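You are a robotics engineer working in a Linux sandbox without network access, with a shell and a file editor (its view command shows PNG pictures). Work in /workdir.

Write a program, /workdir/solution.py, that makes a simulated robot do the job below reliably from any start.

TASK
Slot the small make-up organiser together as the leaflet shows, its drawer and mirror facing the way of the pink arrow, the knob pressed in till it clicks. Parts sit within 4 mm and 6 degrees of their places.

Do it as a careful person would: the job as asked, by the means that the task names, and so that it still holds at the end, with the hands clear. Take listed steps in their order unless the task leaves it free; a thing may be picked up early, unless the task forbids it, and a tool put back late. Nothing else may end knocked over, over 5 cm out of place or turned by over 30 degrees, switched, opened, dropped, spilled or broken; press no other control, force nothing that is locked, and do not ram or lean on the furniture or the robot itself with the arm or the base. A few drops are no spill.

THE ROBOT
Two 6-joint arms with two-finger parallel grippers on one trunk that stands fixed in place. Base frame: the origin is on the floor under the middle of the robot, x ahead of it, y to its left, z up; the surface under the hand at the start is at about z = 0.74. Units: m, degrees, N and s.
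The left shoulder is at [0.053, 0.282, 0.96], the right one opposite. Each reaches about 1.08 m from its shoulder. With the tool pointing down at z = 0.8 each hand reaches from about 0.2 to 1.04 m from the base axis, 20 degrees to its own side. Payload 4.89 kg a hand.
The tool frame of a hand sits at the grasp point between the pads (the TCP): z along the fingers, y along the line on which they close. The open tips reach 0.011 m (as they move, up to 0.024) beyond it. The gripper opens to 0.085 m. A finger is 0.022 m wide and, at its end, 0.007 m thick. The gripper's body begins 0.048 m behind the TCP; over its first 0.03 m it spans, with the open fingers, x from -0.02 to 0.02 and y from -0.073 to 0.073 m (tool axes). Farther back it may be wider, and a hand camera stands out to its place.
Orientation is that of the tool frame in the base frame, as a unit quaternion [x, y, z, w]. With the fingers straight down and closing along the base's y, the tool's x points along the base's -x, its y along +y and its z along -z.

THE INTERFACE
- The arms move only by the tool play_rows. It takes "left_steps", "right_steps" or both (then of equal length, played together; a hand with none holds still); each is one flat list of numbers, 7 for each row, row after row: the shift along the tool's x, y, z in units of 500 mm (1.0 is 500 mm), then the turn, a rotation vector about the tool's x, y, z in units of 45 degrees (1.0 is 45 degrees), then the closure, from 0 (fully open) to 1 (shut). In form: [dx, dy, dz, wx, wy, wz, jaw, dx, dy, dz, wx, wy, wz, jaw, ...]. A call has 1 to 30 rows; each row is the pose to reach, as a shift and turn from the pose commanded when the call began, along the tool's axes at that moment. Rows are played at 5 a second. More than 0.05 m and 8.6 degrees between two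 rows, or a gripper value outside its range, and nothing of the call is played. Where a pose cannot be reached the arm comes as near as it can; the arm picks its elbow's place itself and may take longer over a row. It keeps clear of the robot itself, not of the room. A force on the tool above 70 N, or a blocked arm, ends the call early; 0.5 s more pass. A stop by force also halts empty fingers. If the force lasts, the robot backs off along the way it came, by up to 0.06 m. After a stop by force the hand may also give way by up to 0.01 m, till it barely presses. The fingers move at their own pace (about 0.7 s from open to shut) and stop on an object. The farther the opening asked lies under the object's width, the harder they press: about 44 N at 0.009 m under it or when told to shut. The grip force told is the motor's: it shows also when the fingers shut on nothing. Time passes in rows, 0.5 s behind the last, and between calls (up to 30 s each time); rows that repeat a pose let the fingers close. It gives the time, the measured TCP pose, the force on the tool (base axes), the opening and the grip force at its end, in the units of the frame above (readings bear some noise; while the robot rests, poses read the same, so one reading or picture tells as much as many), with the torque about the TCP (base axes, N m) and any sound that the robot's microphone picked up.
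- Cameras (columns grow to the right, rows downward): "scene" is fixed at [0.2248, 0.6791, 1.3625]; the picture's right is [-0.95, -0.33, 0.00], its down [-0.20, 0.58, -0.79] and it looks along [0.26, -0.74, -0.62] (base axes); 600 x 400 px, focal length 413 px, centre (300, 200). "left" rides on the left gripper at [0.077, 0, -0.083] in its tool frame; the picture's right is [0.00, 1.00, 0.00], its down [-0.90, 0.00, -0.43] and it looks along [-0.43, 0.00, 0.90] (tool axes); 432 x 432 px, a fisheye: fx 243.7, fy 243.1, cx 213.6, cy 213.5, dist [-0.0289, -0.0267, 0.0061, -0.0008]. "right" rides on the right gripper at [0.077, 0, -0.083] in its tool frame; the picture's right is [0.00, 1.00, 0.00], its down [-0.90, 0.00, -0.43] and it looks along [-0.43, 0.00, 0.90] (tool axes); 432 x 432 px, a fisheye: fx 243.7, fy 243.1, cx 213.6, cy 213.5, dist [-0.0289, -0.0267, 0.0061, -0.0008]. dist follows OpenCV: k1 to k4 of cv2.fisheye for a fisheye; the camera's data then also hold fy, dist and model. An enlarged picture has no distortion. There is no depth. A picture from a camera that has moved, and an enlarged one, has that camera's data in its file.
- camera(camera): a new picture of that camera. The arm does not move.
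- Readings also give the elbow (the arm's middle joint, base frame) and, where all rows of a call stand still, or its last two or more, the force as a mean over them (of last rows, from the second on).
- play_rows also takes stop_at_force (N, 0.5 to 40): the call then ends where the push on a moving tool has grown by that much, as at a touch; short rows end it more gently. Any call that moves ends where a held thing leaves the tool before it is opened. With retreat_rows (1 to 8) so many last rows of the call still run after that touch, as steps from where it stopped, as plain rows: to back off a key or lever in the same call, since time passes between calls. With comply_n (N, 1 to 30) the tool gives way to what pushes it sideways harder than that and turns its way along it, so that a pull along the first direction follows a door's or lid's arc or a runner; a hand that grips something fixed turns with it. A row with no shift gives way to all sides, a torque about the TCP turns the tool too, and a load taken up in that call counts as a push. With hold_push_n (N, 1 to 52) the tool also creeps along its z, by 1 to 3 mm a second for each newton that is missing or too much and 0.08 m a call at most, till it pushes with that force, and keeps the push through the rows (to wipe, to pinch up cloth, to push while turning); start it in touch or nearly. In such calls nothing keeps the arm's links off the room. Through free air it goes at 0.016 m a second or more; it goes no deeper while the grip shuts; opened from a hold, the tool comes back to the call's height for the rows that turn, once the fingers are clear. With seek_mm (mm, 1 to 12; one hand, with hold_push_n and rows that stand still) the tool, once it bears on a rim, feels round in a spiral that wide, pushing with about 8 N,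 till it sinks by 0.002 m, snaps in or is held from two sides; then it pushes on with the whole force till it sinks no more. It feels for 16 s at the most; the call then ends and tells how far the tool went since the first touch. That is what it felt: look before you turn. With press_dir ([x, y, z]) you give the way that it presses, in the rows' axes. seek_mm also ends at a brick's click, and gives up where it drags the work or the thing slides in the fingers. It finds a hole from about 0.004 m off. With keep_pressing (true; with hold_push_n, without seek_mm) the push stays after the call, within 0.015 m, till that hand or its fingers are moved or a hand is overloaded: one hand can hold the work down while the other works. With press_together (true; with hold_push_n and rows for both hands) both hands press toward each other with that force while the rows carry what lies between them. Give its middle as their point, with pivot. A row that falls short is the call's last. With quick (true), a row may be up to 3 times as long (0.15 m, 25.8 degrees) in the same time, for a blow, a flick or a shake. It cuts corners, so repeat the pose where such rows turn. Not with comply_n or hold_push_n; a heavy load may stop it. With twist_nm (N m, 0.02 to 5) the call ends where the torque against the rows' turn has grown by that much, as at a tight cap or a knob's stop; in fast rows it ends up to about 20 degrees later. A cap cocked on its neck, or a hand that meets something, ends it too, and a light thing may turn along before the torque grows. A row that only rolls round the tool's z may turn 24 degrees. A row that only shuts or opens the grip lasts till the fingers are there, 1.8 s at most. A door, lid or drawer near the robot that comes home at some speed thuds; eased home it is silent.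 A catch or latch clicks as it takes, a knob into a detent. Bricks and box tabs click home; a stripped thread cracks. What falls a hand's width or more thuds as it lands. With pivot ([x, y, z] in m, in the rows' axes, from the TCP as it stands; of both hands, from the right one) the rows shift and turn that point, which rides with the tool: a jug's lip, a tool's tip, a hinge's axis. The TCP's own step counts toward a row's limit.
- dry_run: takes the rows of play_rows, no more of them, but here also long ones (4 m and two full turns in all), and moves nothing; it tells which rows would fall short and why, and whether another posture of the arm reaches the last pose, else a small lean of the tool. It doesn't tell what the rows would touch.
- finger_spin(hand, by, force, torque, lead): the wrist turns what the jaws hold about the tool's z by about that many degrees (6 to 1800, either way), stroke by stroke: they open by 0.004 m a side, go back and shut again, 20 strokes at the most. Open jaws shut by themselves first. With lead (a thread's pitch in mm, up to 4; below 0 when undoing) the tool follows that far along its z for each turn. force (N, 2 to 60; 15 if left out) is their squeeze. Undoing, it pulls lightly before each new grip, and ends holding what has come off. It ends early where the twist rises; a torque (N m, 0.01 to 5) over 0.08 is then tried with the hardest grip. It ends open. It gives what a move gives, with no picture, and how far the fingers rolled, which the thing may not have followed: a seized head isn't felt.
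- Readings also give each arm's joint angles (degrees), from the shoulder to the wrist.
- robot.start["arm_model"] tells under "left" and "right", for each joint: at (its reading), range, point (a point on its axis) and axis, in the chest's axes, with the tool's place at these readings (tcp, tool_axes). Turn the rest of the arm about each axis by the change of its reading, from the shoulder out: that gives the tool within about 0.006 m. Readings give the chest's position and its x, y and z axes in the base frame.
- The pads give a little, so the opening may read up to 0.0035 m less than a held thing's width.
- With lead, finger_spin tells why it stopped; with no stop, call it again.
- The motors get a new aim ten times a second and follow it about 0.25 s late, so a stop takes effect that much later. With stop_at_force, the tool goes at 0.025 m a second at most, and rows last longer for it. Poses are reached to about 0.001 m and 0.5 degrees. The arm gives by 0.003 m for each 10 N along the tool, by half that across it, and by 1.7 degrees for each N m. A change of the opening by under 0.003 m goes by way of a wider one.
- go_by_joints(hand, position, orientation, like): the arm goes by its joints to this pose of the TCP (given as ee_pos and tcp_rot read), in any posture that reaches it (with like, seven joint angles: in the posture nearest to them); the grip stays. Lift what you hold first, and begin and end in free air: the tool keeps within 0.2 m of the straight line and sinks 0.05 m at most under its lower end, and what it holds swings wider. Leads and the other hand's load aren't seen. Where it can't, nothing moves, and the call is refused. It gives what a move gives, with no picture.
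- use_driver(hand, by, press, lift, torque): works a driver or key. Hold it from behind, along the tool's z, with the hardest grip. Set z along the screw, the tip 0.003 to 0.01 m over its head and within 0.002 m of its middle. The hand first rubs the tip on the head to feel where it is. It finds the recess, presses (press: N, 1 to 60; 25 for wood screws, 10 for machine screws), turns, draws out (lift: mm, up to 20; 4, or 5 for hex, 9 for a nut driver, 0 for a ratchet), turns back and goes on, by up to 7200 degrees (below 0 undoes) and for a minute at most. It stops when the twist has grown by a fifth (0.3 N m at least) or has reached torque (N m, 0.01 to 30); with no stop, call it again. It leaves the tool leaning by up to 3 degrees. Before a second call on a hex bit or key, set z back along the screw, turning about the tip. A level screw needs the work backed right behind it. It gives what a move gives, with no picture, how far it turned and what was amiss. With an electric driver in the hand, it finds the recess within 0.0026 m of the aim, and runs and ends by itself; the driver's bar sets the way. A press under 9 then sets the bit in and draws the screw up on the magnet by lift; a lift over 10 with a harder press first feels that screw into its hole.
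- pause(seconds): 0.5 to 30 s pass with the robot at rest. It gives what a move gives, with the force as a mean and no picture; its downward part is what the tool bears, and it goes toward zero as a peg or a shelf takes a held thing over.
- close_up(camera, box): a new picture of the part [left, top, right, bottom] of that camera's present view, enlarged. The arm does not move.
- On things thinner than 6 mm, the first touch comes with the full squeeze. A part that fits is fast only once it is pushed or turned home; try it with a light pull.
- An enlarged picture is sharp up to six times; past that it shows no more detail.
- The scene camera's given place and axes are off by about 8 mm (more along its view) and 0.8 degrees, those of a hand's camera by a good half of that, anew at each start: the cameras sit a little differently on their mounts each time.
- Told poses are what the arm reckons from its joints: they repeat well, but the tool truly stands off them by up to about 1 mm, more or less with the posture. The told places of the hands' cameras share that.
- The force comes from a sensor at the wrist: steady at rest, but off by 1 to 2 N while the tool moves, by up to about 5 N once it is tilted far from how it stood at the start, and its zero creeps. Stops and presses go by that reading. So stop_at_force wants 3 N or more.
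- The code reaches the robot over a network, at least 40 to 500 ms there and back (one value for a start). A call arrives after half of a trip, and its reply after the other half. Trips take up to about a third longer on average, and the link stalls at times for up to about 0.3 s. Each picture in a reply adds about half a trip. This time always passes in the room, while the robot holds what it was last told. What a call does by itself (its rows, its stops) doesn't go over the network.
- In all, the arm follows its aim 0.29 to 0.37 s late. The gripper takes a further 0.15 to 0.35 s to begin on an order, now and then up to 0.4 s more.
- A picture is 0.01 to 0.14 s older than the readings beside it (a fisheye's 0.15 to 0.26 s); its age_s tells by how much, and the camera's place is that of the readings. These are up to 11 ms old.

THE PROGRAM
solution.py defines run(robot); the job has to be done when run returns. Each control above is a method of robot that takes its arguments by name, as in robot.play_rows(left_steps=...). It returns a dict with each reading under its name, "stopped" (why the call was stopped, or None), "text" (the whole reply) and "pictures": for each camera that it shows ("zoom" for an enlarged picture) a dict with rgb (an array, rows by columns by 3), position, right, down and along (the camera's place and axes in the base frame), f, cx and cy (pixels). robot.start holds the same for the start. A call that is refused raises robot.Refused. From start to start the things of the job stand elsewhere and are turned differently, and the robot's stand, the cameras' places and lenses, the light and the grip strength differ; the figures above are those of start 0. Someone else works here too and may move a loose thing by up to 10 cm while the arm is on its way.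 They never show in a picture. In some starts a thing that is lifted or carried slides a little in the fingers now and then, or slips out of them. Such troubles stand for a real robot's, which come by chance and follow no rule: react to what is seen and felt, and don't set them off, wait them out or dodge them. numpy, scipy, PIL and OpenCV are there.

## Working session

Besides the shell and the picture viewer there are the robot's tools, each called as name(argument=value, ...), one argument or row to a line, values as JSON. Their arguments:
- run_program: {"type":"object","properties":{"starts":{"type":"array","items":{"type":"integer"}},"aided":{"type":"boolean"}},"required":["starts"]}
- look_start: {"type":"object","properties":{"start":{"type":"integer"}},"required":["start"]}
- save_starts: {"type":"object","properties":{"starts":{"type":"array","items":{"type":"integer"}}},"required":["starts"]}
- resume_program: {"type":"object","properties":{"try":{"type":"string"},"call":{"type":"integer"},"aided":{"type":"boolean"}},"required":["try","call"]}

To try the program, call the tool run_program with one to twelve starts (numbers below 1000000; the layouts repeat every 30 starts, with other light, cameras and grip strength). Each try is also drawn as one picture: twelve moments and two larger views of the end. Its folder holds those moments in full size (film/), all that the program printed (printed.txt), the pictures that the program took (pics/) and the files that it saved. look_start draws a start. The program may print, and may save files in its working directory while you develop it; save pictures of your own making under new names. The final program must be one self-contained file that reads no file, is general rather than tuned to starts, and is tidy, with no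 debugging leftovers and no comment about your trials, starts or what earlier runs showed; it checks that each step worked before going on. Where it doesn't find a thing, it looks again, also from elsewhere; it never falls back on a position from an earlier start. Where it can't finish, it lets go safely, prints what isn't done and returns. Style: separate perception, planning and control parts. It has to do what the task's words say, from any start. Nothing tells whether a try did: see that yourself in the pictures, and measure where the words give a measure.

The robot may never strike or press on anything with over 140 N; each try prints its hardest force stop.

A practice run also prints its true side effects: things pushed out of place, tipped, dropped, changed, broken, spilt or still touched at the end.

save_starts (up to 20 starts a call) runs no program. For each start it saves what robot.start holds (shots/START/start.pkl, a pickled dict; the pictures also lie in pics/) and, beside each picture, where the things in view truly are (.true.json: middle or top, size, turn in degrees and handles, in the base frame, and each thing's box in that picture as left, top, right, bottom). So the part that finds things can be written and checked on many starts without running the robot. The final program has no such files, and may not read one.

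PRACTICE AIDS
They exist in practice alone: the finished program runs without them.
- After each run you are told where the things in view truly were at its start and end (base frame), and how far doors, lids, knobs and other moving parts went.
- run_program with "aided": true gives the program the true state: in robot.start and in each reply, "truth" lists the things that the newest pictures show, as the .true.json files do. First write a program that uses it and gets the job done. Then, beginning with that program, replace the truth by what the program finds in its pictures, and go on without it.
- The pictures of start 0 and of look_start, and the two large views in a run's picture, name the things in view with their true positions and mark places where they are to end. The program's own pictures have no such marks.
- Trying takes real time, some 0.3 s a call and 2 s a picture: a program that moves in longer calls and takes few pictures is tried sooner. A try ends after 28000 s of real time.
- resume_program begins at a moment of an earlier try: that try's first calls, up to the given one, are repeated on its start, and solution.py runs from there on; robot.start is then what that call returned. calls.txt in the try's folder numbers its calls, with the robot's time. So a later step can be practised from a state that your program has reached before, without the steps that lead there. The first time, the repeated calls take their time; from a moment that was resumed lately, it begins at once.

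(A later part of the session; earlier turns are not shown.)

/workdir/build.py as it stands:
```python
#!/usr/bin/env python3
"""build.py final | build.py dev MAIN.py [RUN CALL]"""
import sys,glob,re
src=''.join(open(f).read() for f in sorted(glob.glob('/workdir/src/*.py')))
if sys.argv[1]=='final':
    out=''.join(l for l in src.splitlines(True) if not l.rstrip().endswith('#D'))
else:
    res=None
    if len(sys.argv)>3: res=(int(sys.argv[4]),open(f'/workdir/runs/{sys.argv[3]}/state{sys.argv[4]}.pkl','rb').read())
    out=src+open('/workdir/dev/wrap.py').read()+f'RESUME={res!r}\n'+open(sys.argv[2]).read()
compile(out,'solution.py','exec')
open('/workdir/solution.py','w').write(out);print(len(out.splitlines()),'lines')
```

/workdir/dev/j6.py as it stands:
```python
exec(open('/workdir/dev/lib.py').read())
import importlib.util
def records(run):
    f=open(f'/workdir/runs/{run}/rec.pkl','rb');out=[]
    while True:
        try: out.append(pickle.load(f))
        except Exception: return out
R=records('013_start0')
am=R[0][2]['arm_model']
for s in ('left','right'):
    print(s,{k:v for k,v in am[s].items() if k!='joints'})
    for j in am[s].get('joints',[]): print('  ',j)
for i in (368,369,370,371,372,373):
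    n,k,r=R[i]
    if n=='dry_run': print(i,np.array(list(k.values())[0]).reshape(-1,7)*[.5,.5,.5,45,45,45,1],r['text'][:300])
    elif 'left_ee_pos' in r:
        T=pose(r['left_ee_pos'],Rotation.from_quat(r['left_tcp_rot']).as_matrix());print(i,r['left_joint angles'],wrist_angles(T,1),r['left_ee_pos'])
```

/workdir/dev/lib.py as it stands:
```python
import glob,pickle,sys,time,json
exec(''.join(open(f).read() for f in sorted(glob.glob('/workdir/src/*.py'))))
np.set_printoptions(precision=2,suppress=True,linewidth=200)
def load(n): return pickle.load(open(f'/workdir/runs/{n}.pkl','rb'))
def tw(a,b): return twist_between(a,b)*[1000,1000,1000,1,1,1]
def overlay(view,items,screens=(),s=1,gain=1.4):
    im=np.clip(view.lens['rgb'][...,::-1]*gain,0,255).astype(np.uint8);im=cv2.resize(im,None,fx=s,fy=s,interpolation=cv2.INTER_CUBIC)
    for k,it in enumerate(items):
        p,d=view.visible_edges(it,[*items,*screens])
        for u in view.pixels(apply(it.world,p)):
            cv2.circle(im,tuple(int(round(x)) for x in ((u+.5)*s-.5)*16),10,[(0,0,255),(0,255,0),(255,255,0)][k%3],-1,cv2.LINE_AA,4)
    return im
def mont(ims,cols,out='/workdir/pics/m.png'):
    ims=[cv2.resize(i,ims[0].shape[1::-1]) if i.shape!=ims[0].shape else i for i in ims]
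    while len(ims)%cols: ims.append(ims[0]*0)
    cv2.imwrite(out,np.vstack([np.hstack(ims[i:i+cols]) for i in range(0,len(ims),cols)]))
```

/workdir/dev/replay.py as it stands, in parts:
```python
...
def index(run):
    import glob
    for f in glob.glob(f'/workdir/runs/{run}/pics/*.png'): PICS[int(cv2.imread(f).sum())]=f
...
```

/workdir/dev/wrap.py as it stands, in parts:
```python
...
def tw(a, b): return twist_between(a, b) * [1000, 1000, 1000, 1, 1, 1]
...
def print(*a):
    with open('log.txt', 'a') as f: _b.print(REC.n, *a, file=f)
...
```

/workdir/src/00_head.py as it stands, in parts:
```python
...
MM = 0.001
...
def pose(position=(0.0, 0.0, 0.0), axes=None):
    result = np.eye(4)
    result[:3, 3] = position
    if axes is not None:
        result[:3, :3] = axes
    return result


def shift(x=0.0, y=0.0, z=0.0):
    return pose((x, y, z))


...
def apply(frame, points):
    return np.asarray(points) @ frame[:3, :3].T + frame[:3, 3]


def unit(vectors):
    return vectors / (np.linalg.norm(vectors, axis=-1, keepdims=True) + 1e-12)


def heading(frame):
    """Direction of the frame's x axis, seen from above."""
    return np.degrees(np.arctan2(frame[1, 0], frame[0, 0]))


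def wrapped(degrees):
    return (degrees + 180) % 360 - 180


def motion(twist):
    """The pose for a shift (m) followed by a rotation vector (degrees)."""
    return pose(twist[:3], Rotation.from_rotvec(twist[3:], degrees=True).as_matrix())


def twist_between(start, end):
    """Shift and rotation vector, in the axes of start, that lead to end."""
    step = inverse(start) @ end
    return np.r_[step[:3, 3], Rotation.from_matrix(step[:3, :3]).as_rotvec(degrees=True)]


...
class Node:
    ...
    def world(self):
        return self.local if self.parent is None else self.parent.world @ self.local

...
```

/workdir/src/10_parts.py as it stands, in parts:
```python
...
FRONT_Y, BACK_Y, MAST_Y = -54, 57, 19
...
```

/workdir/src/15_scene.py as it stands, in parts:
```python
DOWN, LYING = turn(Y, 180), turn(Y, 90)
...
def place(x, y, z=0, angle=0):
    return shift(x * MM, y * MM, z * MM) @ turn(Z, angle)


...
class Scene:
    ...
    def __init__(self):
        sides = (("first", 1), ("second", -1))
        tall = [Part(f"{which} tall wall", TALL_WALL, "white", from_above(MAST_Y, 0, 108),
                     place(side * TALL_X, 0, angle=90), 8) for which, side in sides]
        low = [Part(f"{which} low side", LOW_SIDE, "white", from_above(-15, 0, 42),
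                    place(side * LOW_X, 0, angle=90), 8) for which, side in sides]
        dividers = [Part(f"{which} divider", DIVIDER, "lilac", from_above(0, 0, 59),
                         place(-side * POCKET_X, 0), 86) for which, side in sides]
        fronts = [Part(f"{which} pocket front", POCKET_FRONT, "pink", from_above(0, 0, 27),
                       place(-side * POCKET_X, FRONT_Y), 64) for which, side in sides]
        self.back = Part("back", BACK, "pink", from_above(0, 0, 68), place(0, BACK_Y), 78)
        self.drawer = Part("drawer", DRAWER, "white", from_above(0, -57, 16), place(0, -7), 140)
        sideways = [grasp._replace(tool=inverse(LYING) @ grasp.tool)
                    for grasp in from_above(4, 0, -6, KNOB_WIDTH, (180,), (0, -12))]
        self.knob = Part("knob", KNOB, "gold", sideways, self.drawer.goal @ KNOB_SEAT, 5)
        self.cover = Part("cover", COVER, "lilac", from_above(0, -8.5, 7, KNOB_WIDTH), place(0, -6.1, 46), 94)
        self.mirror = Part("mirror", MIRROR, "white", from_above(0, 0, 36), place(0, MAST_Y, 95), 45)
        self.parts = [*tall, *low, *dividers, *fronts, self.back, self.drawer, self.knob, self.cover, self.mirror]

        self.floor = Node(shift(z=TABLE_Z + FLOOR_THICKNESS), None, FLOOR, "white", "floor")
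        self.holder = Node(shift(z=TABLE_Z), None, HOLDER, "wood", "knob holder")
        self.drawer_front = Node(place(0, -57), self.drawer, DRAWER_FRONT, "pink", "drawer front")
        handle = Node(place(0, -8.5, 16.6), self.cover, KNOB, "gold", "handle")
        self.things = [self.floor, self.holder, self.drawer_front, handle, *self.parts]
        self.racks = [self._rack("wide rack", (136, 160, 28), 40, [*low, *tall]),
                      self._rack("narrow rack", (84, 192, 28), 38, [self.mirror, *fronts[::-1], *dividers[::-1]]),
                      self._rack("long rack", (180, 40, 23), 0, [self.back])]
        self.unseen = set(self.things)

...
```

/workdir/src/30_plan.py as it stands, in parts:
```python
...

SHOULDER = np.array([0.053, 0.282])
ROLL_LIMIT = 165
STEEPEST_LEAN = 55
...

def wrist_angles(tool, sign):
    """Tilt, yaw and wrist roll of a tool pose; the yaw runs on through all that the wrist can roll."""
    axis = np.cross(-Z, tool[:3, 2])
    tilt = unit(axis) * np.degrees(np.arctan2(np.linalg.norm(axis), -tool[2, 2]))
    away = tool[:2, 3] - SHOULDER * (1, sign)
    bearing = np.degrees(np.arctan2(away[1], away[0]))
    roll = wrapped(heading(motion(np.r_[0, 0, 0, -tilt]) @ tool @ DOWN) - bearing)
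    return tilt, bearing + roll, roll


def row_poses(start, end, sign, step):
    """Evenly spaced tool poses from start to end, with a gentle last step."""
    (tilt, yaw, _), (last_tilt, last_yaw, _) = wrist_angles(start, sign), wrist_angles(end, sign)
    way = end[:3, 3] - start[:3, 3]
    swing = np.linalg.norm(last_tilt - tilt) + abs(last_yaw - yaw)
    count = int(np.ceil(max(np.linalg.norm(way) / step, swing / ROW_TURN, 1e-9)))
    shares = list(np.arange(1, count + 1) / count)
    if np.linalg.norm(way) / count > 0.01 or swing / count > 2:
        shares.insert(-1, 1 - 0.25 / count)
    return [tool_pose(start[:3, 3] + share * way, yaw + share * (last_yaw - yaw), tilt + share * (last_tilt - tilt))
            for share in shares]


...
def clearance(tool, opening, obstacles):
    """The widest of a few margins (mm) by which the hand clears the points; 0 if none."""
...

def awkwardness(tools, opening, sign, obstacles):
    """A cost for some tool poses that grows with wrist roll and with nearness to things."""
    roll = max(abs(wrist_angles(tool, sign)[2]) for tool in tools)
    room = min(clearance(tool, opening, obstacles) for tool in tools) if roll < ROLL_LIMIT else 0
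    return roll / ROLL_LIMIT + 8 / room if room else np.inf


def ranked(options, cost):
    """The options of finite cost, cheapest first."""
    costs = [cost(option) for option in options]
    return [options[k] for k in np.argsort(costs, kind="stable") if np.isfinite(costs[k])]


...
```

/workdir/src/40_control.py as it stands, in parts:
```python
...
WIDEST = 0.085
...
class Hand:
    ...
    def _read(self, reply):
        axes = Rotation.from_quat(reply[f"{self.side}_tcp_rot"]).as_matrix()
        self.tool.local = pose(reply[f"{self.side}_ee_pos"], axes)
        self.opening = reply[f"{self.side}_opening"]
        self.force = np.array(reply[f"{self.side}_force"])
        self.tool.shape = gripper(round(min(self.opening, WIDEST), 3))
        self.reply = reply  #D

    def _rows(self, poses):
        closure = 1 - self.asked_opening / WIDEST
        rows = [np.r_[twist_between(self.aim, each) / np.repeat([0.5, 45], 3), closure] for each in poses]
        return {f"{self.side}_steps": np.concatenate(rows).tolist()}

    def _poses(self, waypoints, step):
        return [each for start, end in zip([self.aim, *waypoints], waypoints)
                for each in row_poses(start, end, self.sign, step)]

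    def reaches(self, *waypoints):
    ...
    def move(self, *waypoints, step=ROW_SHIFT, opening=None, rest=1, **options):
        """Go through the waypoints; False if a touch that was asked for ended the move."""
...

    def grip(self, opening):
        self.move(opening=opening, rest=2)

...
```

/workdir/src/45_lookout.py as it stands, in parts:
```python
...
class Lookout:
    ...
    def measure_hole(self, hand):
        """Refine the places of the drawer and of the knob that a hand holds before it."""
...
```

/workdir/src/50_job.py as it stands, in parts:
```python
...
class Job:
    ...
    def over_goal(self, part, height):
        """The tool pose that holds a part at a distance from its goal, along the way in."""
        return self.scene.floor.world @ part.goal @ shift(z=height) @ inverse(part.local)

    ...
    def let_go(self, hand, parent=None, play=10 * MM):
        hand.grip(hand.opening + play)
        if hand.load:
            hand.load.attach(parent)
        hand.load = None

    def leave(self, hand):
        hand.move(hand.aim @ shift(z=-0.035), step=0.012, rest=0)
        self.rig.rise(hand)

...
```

View /workdir/runs/013_start13/film/11_103s.png

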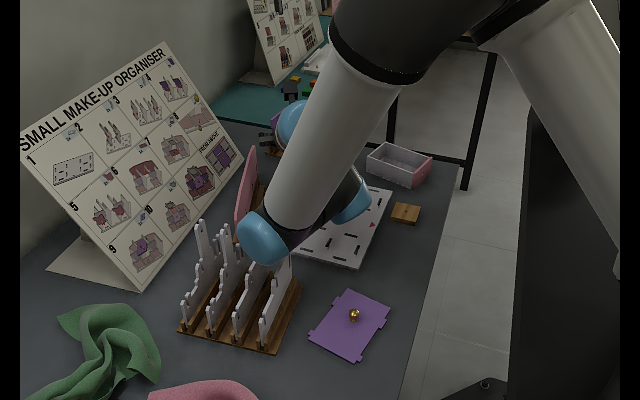

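```bash
cd /workdir && awk '$1>=395' runs/013_start0/log.txt | grep -E '^[0-9]+ ' | grep -v fits | tail -8| cut -c1-200; python3 - <<'EOF'
import json,glob
for f in glob.glob('/workdir/shots/0/pics/*scene*.true.json'):
    d=json.load(open(f))
    for t in (d if isinstance(d,list) else d.get('things',d)):
        print({k:v for k,v in t.items() if k!='box'} if isinstance(t,dict) else t)
import cv2;print(cv2.__version__)
EOF
cat dev/t3.py; nproc
```

```text
507 measure floor [-0.11  0.05  0.07  0.  ] part [-0.19  0.01 -0.15  0.01  0.02  0.01] miss [-0.94 -0.1  -3.45  0.07  0.32 -0.23]
509 down [-0.83 -0.19 -3.45  0.07  0.32 -0.23] False [ 0.8 -0.3  3. ]
509 mirror: the mirror does not go in
515 measure floor [-0.3   0.1   0.2  -0.02] part [ 0.67  0.01  0.18  0.02 -0.35  0.09] miss [ 1.03  0.02 56.72  0.25 -0.4   0.45]
517 down [-0.3   0.31 -3.48  0.07 -0.08 -0.12] True [ 0.4 -0.6  0.4]
520 measure floor [ 0.41  0.09 -0.22  0.03] part [-0.63 -0.05 -0.39 -0.02  0.24 -0.03] miss [-1.23  0.14 -3.65  0.07  0.22 -0.18]
523 == checkpoint call 523 t=889.1 mirror
525 == end call 525 t=892.2 real 1528 cpu 153
{'name': 'white organiser floor', 'centre': [0.4, -0.022, 0.745], 'size': [0.24, 0.14, 0.01], 'yaw': -94.0, 'tilt': 0, 'foot_top_z': [0.74, 0.75]}
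{'name': 'low white side', 'centre': [0.446, 0.217, 0.789], 'size': [0.13, 0.005, 0.086], 'yaw': -94.0, 'tilt': 0, 'foot_top_z': [0.746, 0.832]}
{'name': 'low white side', 'centre': [0.486, 0.214, 0.789], 'size': [0.13, 0.005, 0.086], 'yaw': -94.0, 'tilt': 0, 'foot_top_z': [0.746, 0.832]}
{'name': 'tall white wall', 'centre': [0.526, 0.211, 0.82], 'size': [0.13, 0.005, 0.148], 'yaw': -94.0, 'tilt': 0, 'foot_top_z': [0.746, 0.894]}
{'name': 'tall white wall', 'centre': [0.566, 0.208, 0.82], 'size': [0.13, 0.005, 0.148], 'yaw': -94.0, 'tilt': 0, 'foot_top_z': [0.746, 0.894]}
{'name': 'pink pocket front', 'centre': [0.448, -0.229, 0.778], 'size': [0.07, 0.005, 0.064], 'yaw': -91.0, 'tilt': 0, 'foot_top_z': [0.746, 0.81]}
{'name': 'lilac divider', 'centre': [0.524, -0.23, 0.789], 'size': [0.07, 0.005, 0.086], 'yaw': -91.0, 'tilt': 0, 'foot_top_z': [0.746, 0.832]}
{'name': 'pink pocket front', 'centre': [0.486, -0.229, 0.778], 'size': [0.07, 0.005, 0.064], 'yaw': -91.0, 'tilt': 0, 'foot_top_z': [0.746, 0.81]}
{'name': 'lilac divider', 'centre': [0.562, -0.23, 0.789], 'size': [0.07, 0.005, 0.086], 'yaw': -91.0, 'tilt': 0, 'foot_top_z': [0.746, 0.832]}
{'name': 'long pink back', 'centre': [0.55, -0.011, 0.794], 'size': [0.238, 0.005, 0.096], 'yaw': -79.0, 'tilt': 0, 'foot_top_z': [0.746, 0.842]}
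{'name': 'small organiser drawer', 'centre': [0.31, -0.211, 0.762], 'size': [0.078, 0.044, 0.119], 'yaw': -96.0, 'tilt': 90, 'foot_top_z': [0.74, 0.783]}
{'name': 'lilac drawer cover', 'centre': [0.291, 0.236, 0.752], 'size': [0.09, 0.119, 0.023], 'yaw': -158.0, 'tilt': 0, 'foot_top_z': [0.74, 0.763]}
{'name': 'cat-ear mirror', 'centre': [0.41, -0.228, 0.779], 'size': [0.097, 0.005, 0.067], 'yaw': -91.0, 'tilt': 0, 'foot_top_z': [0.746, 0.813]}
{'name': 'gold drawer knob', 'centre': [0.263, 0.011, 0.751], 'size': [0.015, 0.015, 0.023], 'yaw': -94.0, 'tilt': 0, 'foot_top_z': [0.74, 0.763]}
{'name': 'leaflet', 'centre': [0.75, 0.048, 0.873], 'size': [0.42, 0.193, 0.265], 'yaw': -99.0, 'tilt': 0, 'foot_top_z': [0.74, 1.005]}
{'name': 'wide panel rack', 'centre': [0.506, 0.213, 0.754], 'size': [0.136, 0.16, 0.028], 'yaw': -94.0, 'tilt': 0, 'foot_top_z': [0.74, 0.768]}
4.12.0
"""offline planning check on the 30 true layouts"""
exec(open('/workdir/dev/lib.py').read());exec(open('/workdir/dev/lay.py').read().split('if __name__')[0])
def true_scene(s):
    sc=Scene();sc.unseen=set();L=layout(s)
    get=lambda n:sorted([t for t in L if t['name']==n],key=lambda t:t['centre'][0])
    def at(t,z=TABLE_Z,flip=False): return shift(*t['centre'][:2],z)@turn(Z,t['yaw'])
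    f=get('white organiser floor')[0];sc.floor.local=at(f,.75)
    for r,names in zip(sc.racks,(['low white side','tall white wall'],['cat-ear mirror','pink pocket front','lilac divider'],['long pink back'])):
        T=[t for n in names for t in get(n)];r.local=shift(*np.mean([t['centre'][:2] for t in T],0),TABLE_Z)@turn(Z,-90+(T[0]['yaw']+180)%180-90)
    sc.holder.local=shift(f['centre'][0]-.12,f['centre'][1]-.06,TABLE_Z)
    sc.cover.local=at(get('lilac drawer cover')[0]);d=get('small organiser drawer')[0];sc.drawer.local=shift(*d['centre'][:2],TABLE_Z)@turn(Z,-180+(d['yaw']+180)%180)
    k=get('gold drawer knob')[0];ax=apply(turn(Z,-90)@turn(Y,k['tilt']),Z);sc.knob.local=axis_frame(np.array(k['centre'])+.005*ax,ax)
    return sc
if __name__=='__main__':
  for s in range(30):
    sc=true_scene(s);sg=1 if sc.knob.world[1,3]>sc.floor.world[1,3] else -1;t=time.time()
    G=ranked_tipping_grasps(sc,sg);S=list(free_spots(sc))
    if not G: print(s,'NO GRASP');continue
    g=G[0];T=sc.knob.world@g.tool
    print(s,len(G),'lean',g.lean,'yaw',round(wrist_angles(T,sg)[1]),'clear',clearance(T,.031,sc.cloud(sc.knob)),'depth %.1f'%((finger_reach(.015)-inverse(g.tool)[2,3])*1e3),np.array(laying_lean(g)),[(p[:2].round(2).tolist(),[round(wrist_angles(x,sg)[1]) for x in ranked_layings(sc,g,p,sg)[:3]]) for p in S[:2]],len(S),'%.1fs'%(time.time()-t))
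2
```

```bash
cd /workdir && python3 - <<'EOF'
import re
def sub(f,a,b,n=1):
    s=open(f).read(); assert s.count(a)>=1,(f,a); open(f,'w').write(s.replace(a,b) if n==0 else s.replace(a,b,n))
open('dev/ed.py','w').write('''def sub(f,a,b):
    f='/workdir/src/'+f+'.py';s=open(f).read(); assert s.count(a)==1,(f,s.count(a),a); open(f,'w').write(s.replace(a,b))
def cut(f,a,b,new):
    """replace from the start of a up to (not including) b; b=None: to the end"""
    f='/workdir/src/'+f+'.py';s=open(f).read(); assert s.count(a)==1,(f,s.count(a),a); i=s.index(a); j=len(s) if b is None else s.index(b,i+1); open(f,'w').write(s[:i]+new+s[j:])
''')
exec(open('dev/ed.py').read())
sub('15_scene','place(0, MAST_Y, 95), 45)','place(0, MAST_Y, 91.3), 49)')
sub('30_plan','SHOULDER = np.array([0.053, 0.282])\n','ARM_BASE = np.array([0.06, 0.42])\nHAND_LENGTH, WRIST_LINKS, WRIST_OFFSET, WRIST_RADIUS = 0.242, (0.1, 0.14), 0.134, 0.065\n')
cut('30_plan','def wrist_angles','def row_poses','''def wrist_axes(tool, sign):
    """The point where an arm's last two axes meet, and the directions of its fourth and fifth axes."""
    centre = apply(tool, -HAND_LENGTH * Z)
    away = centre[:2] - ARM_BASE * (1, sign)
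    bearing = np.arctan2(away[1], away[0]) + sign * np.arcsin(min(1, WRIST_OFFSET / np.linalg.norm(away)))
    fourth = np.array([-np.sin(bearing), np.cos(bearing), 0])
    return centre, sign * fourth, unit(np.cross(fourth, tool[:3, 2]))


def wrist_points(tool, sign):
    """Points along the middle of the links between the gripper and the forearm."""
    centre, fourth, fifth = wrist_axes(tool, sign)
    joints = np.cumsum([centre, WRIST_LINKS[0] * fifth, WRIST_LINKS[1] * fourth], axis=0)
    return np.linspace([apply(tool, -0.13 * Z), *joints[:-1]], joints, 5).reshape(-1, 3)


def wrist_angles(tool, sign):
    """Tilt, yaw and wrist roll of a tool pose; the yaw runs on through all that the wrist can roll."""
    axis = np.cross(-Z, tool[:3, 2])
    tilt = unit(axis) * np.degrees(np.arctan2(np.linalg.norm(axis), -tool[2, 2]))
    fifth = wrist_axes(tool, sign)[2] @ tool[:3, :3]
    roll = np.degrees(np.arctan2(fifth[1], fifth[0]))
    return tilt, roll + wrapped(heading(motion(np.r_[0, 0, 0, -tilt]) @ tool @ DOWN) - roll), roll


''')
cut('30_plan','def awkwardness','def ranked(','''def nearness(points, others):
    return KDTree(points).query(others)[0].min()


def awkwardness(tools, opening, sign, obstacles):
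    """A cost for some tool poses that grows with wrist roll and with nearness to things."""
    roll = max(abs(wrist_angles(tool, sign)[2]) for tool in tools)
    if roll > ROLL_LIMIT or any(nearness(wrist_points(tool, sign), obstacles[::7]) < WRIST_RADIUS for tool in tools):
        return np.inf
    room = min(clearance(tool, opening, obstacles) for tool in tools)
    return roll / ROLL_LIMIT + 8 / room if room else np.inf


def arms_apart(tool, other_tool, sign):
    """The room between the wrists of a hand and the other one."""
    return nearness(wrist_points(tool, sign), wrist_points(other_tool, -sign)) - 2 * WRIST_RADIUS


''')
EOF
cat >> dev/j6.py <<'EOF'
print('check');err=[]
for run in ('013_start0','013_start15','013_start13'):
  R=records(run)
  for i,(n,k,r) in enumerate(R):
    if 'left_ee_pos' in r:
        T={s:pose(r[s+'_ee_pos'],Rotation.from_quat(r[s+'_tcp_rot']).as_matrix()) for s in ('left','right')}
        for s,sg in (('left',1),('right',-1)): err.append(wrist_angles(T[s],sg)[2]*sg-r[s+'_joint angles'][6])
        if (run,i) in (('013_start0',324),('013_start15',336),('013_start15',337),('013_start15',338)): print(run,i,arms_apart(T['left'],T['right'],1))
        last=T
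print(np.abs(err).max(),wrist_points(last['left'],1).round(3))
EOF
python3 dev/j6.py | sed -n '/check/,$p'
```

```text
check
013_start0 324 0.006350991211678314
013_start15 336 -0.0370504393062107
013_start15 337 -0.0370504393062107
013_start15 338 -0.0370504393062107
0.2080685666310913 [[0.57 0.04 0.92]
 [0.53 0.12 0.99]
 [0.46 0.14 0.91]
 [0.56 0.06 0.94]
 [0.51 0.13 0.97]
 [0.47 0.18 0.91]
 [0.55 0.08 0.95]
 [0.5  0.13 0.95]
 [0.49 0.21 0.91]
 [0.54 0.1  0.97]
 [0.48 0.14 0.93]
 [0.5  0.24 0.91]
 [0.53 0.12 0.99]
 [0.46 0.14 0.91]
 [0.51 0.28 0.91]]
```

```bash
cd /workdir && python3 - <<'EOF'
exec(open('dev/ed.py').read())
cut('40_control','    def _rows','    def _poses','''    def _rows(self, poses):
        rows, last = [], np.zeros(3)
        for each in poses:
            way, swing = np.split(twist_between(self.aim, each), 2)
            last = min(swing, swing - 360 * unit(swing), key=lambda option: np.linalg.norm(option - last))
            rows += [*way / 0.5, *last / 45, 1 - self.asked_opening / WIDEST]
        return {f"{self.side}_steps": [float(value) for value in rows]}

''')
sub('40_control','''    def grip(self, opening):''','''    def press(self, way, force):
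        """Push along a direction, feeling round for a hole; True if something snaps in."""
        reply = self.robot.play_rows(**self._rows([self.aim] * 5), hold_push_n=force, seek_mm=4,
                                     press_dir=(way @ self.aim[:3, :3]).tolist())
        self._read(reply)
        self.aim = self.tool.local
        print("press", [l for l in reply["text"].splitlines() if ":" not in l[:22] or "heard" in l or "stopped" in l], self.force)  #D
        return "snap" in reply["text"]

    def grip(self, opening):''')
EOF
cat > dev/e5.py <<'EOF'
def main(robot, job):
    sc,L,R=job.scene,job.lookout,job.rig
    knob=sc.knob;hand=R.left
    L.measure_hole(hand)
    hand.move(shift(0,2*MM,1.5*MM)@job.over_goal(knob, knob.entry + 1.5*MM), step=4*MM)
    a=hand.tool.world;t=REC.t
    print(hand.press(-knob.world[:3,2],16), tw(sc.floor.world @ knob.goal, knob.world),REC.t-t)
    print(hand.reply['text'])
    L.measure_hole(hand)
    b=hand.tool.world
    hand.move(rest=4)
    print('still',tw(b,hand.tool.world),hand.force)
    for k in range(4):
        hand.move(pose(2*MM*knob.world[:3,2])@hand.aim,rest=3)
        print('pull',tw(sc.floor.world @ knob.goal, knob.world),hand.force)
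    L.measure_hole(hand)
    job.let_go(hand, sc.floor);job.leave(hand);job.let_go(R.right);job.leave(R.right)
EOF
python3 build.py dev dev/e5.py 013_start0 321
```

```text
1736 lines
```

resume_program(
  try="013_start0",
  call=321,
)

```text
start 0: the program ran to its end; ended at 634 s after 16 calls; force stops 0; side effects: none; picture: runs/014_start0/film.png
truly, at the start (base frame, m): white organiser floor middle [0.4, -0.022, 0.745], turned -94.0 degrees; low white side middle [0.446, 0.217, 0.789], turned -94.0 degrees; low white side middle [0.486, 0.214, 0.789], turned -94.0 degrees; tall white wall middle [0.526, 0.211, 0.82], turned -94.0 degrees; tall white wall middle [0.566, 0.208, 0.82], turned -94.0 degrees; pink pocket front middle [0.448, -0.229, 0.778], turned -91.0 degrees; lilac divider middle [0.524, -0.23, 0.789], turned -91.0 degrees; pink pocket front middle [0.486, -0.229, 0.778], turned -91.0 degrees; lilac divider middle [0.562, -0.23, 0.789], turned -91.0 degrees; long pink back middle [0.55, -0.011, 0.794], turned -79.0 degrees; small organiser drawer middle [0.31, -0.211, 0.762], turned -96.0 degrees; lilac drawer cover middle [0.291, 0.236, 0.752], turned -158.0 degrees; cat-ear mirror middle [0.41, -0.228, 0.779], turned -91.0 degrees; gold drawer knob middle [0.263, 0.011, 0.751], turned -94.0 degrees; leaflet middle [0.75, 0.048, 0.873], turned -99.0 degrees; wide panel rack middle [0.506, 0.213, 0.754], turned -94.0 degrees
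truly, at the end (base frame, m): white organiser floor middle [0.406, -0.021, 0.745], turned -95.0 degrees; low white side middle [0.397, -0.128, 0.785], turned -5.0 degrees; low white side middle [0.414, 0.086, 0.785], turned -5.0 degrees; tall white wall middle [0.402, -0.063, 0.816], turned -5.0 degrees; tall white wall middle [0.409, 0.021, 0.816], turned -5.0 degrees; pink pocket front middle [0.346, -0.091, 0.774], turned -95.0 degrees; lilac divider middle [0.4, -0.096, 0.785], turned -95.0 degrees; pink pocket front middle [0.358, 0.058, 0.774], turned -95.0 degrees; lilac divider middle [0.412, 0.054, 0.785], turned -95.0 degrees; long pink back middle [0.463, -0.026, 0.798], turned 85.0 degrees; small organiser drawer middle [0.393, -0.019, 0.772], turned -94.0 degrees; lilac drawer cover middle [0.291, 0.236, 0.752], turned -158.0 degrees; cat-ear mirror middle [0.41, -0.228, 0.779], turned -91.0 degrees; gold drawer knob middle [0.328, -0.014, 0.772], turned 85.0 degrees; knob holder middle [0.276, -0.075, 0.746], turned -90.0 degrees; long panel rack middle [0.55, -0.011, 0.752], turned -79.0 degrees
```

```bash
cd /workdir; cut -c1-420 runs/014_start0/log.txt | grep -v -E '^(right_|chest|left_(elbow|joint|tcp))'
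```

```text
322 hole 0.71 0.58 floor [-0.35  0.67 -0.28 -0.    0.    1.16] drawer [0.   0.18 0.   0.   0.   0.  ] knob [ 0.09  0.05 -0.19 -0.01 -0.03 -0.  ] miss [ 0.6  -2.1  17.81  1.15 -0.12 -0.12]
324   ! t=613.5 heard: snap
324   ! t=613.5 stopped in row 5 (left hand): it sank and bears again, or is held from two sides; the commanded pose is now the measured one
324 press ["left joints allow a turn about the tool's z of: [210.0, -130.0]", 'the left tool went since the first touch: [0.0098, -0.0007, -0.0001]', 'heard: snap', 'stopped in row 5 (left hand): it sank and bears again, or is held from two sides; the commanded pose is now the measured one'] [-2.4 -0.3 -0.1]
324 True [-0.27 -2.07 -8.32  0.45 -3.93 -0.05] 5.600000000000023
324 t: 613.5
left_ee_pos: [0.3227, -0.0138, 0.7924]
left_force: [-2.4, -0.3, -0.1]
left_mean force: [-8.92, 0.3, 0.11]
left_moment: [-0.03, -0.1, -0.03]
left_opening: 0.0149
left_grasp_force: 44.5
left joints allow a turn about the tool's z of: [210.0, -130.0]
the left tool went since the first touch: [0.0098, -0.0007, -0.0001]
heard: snap
stopped in row 5 (left hand): it sank and bears again, or is held from two sides; the commanded pose is now the measured one
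325 hole 0.6 0.86 floor [ 0.17  4.72 -0.19 -0.    0.   -1.42] drawer [ 0.08 -0.6   0.    0.    0.   -0.04] knob [-0.3   0.1  -0.37 -0.    0.02  0.  ] miss [-0.74 -0.34 -4.73 -1.01 -3.91 -0.  ]
326 still [ 0.19 -0.11 -0.03  0.    0.    0.  ] [-1.7  0.  -0.3]
327 pull [-0.44 -0.36 -2.62 -1.01 -3.91 -0.  ] [-0.8 -0.5 -0.4]
328 pull [-0.44 -0.31 -0.82 -1.01 -3.91 -0.  ] [-0.7 -0.7 -0.5]
329 pull [-0.94 -0.32  1.49 -1.01 -3.91 -0.  ] [-1.  -0.5 -0.4]
330 pull [-1.04 -0.23  3.79 -1.01 -3.91 -0.  ] [-0.9 -0.4 -0.3]
331 hole 0.64 0.71 floor [-0.9  -0.04  0.19  0.   -0.    0.27] drawer [-0.16 -3.43  0.    0.    0.   -0.05] knob [-0.05 -0.15 -0.1  -0.01  0.05 -0.  ] miss [-0.89  0.38  0.83 -0.75 -3.86 -0.01]
337 == end call 337 t=633.5 real 63 cpu 3
```

```bash
cd /workdir && python3 dev/replay.py 014_start0:322,325 big 2>&1 | tail -3 | cut -c1-200
```

```text
322 hole 0.71 0.58 floor [-0.35  0.67 -0.28 -0.    0.    1.16] drawer [0.   0.18 0.   0.   0.   0.  ] knob [ 0.09  0.05 -0.19 -0.01 -0.03 -0.  ] miss [ 0.6  -2.1  17.81  1.15 -0.12 -0.12]
325 hole 0.6 0.86 floor [ 0.17  4.72 -0.19 -0.    0.   -1.42] drawer [ 0.08 -0.6   0.    0.    0.   -0.04] knob [-0.3   0.1  -0.37 -0.    0.02  0.  ] miss [-0.74 -0.34 -4.73 -1.01 -3.91 -0.  ]
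```

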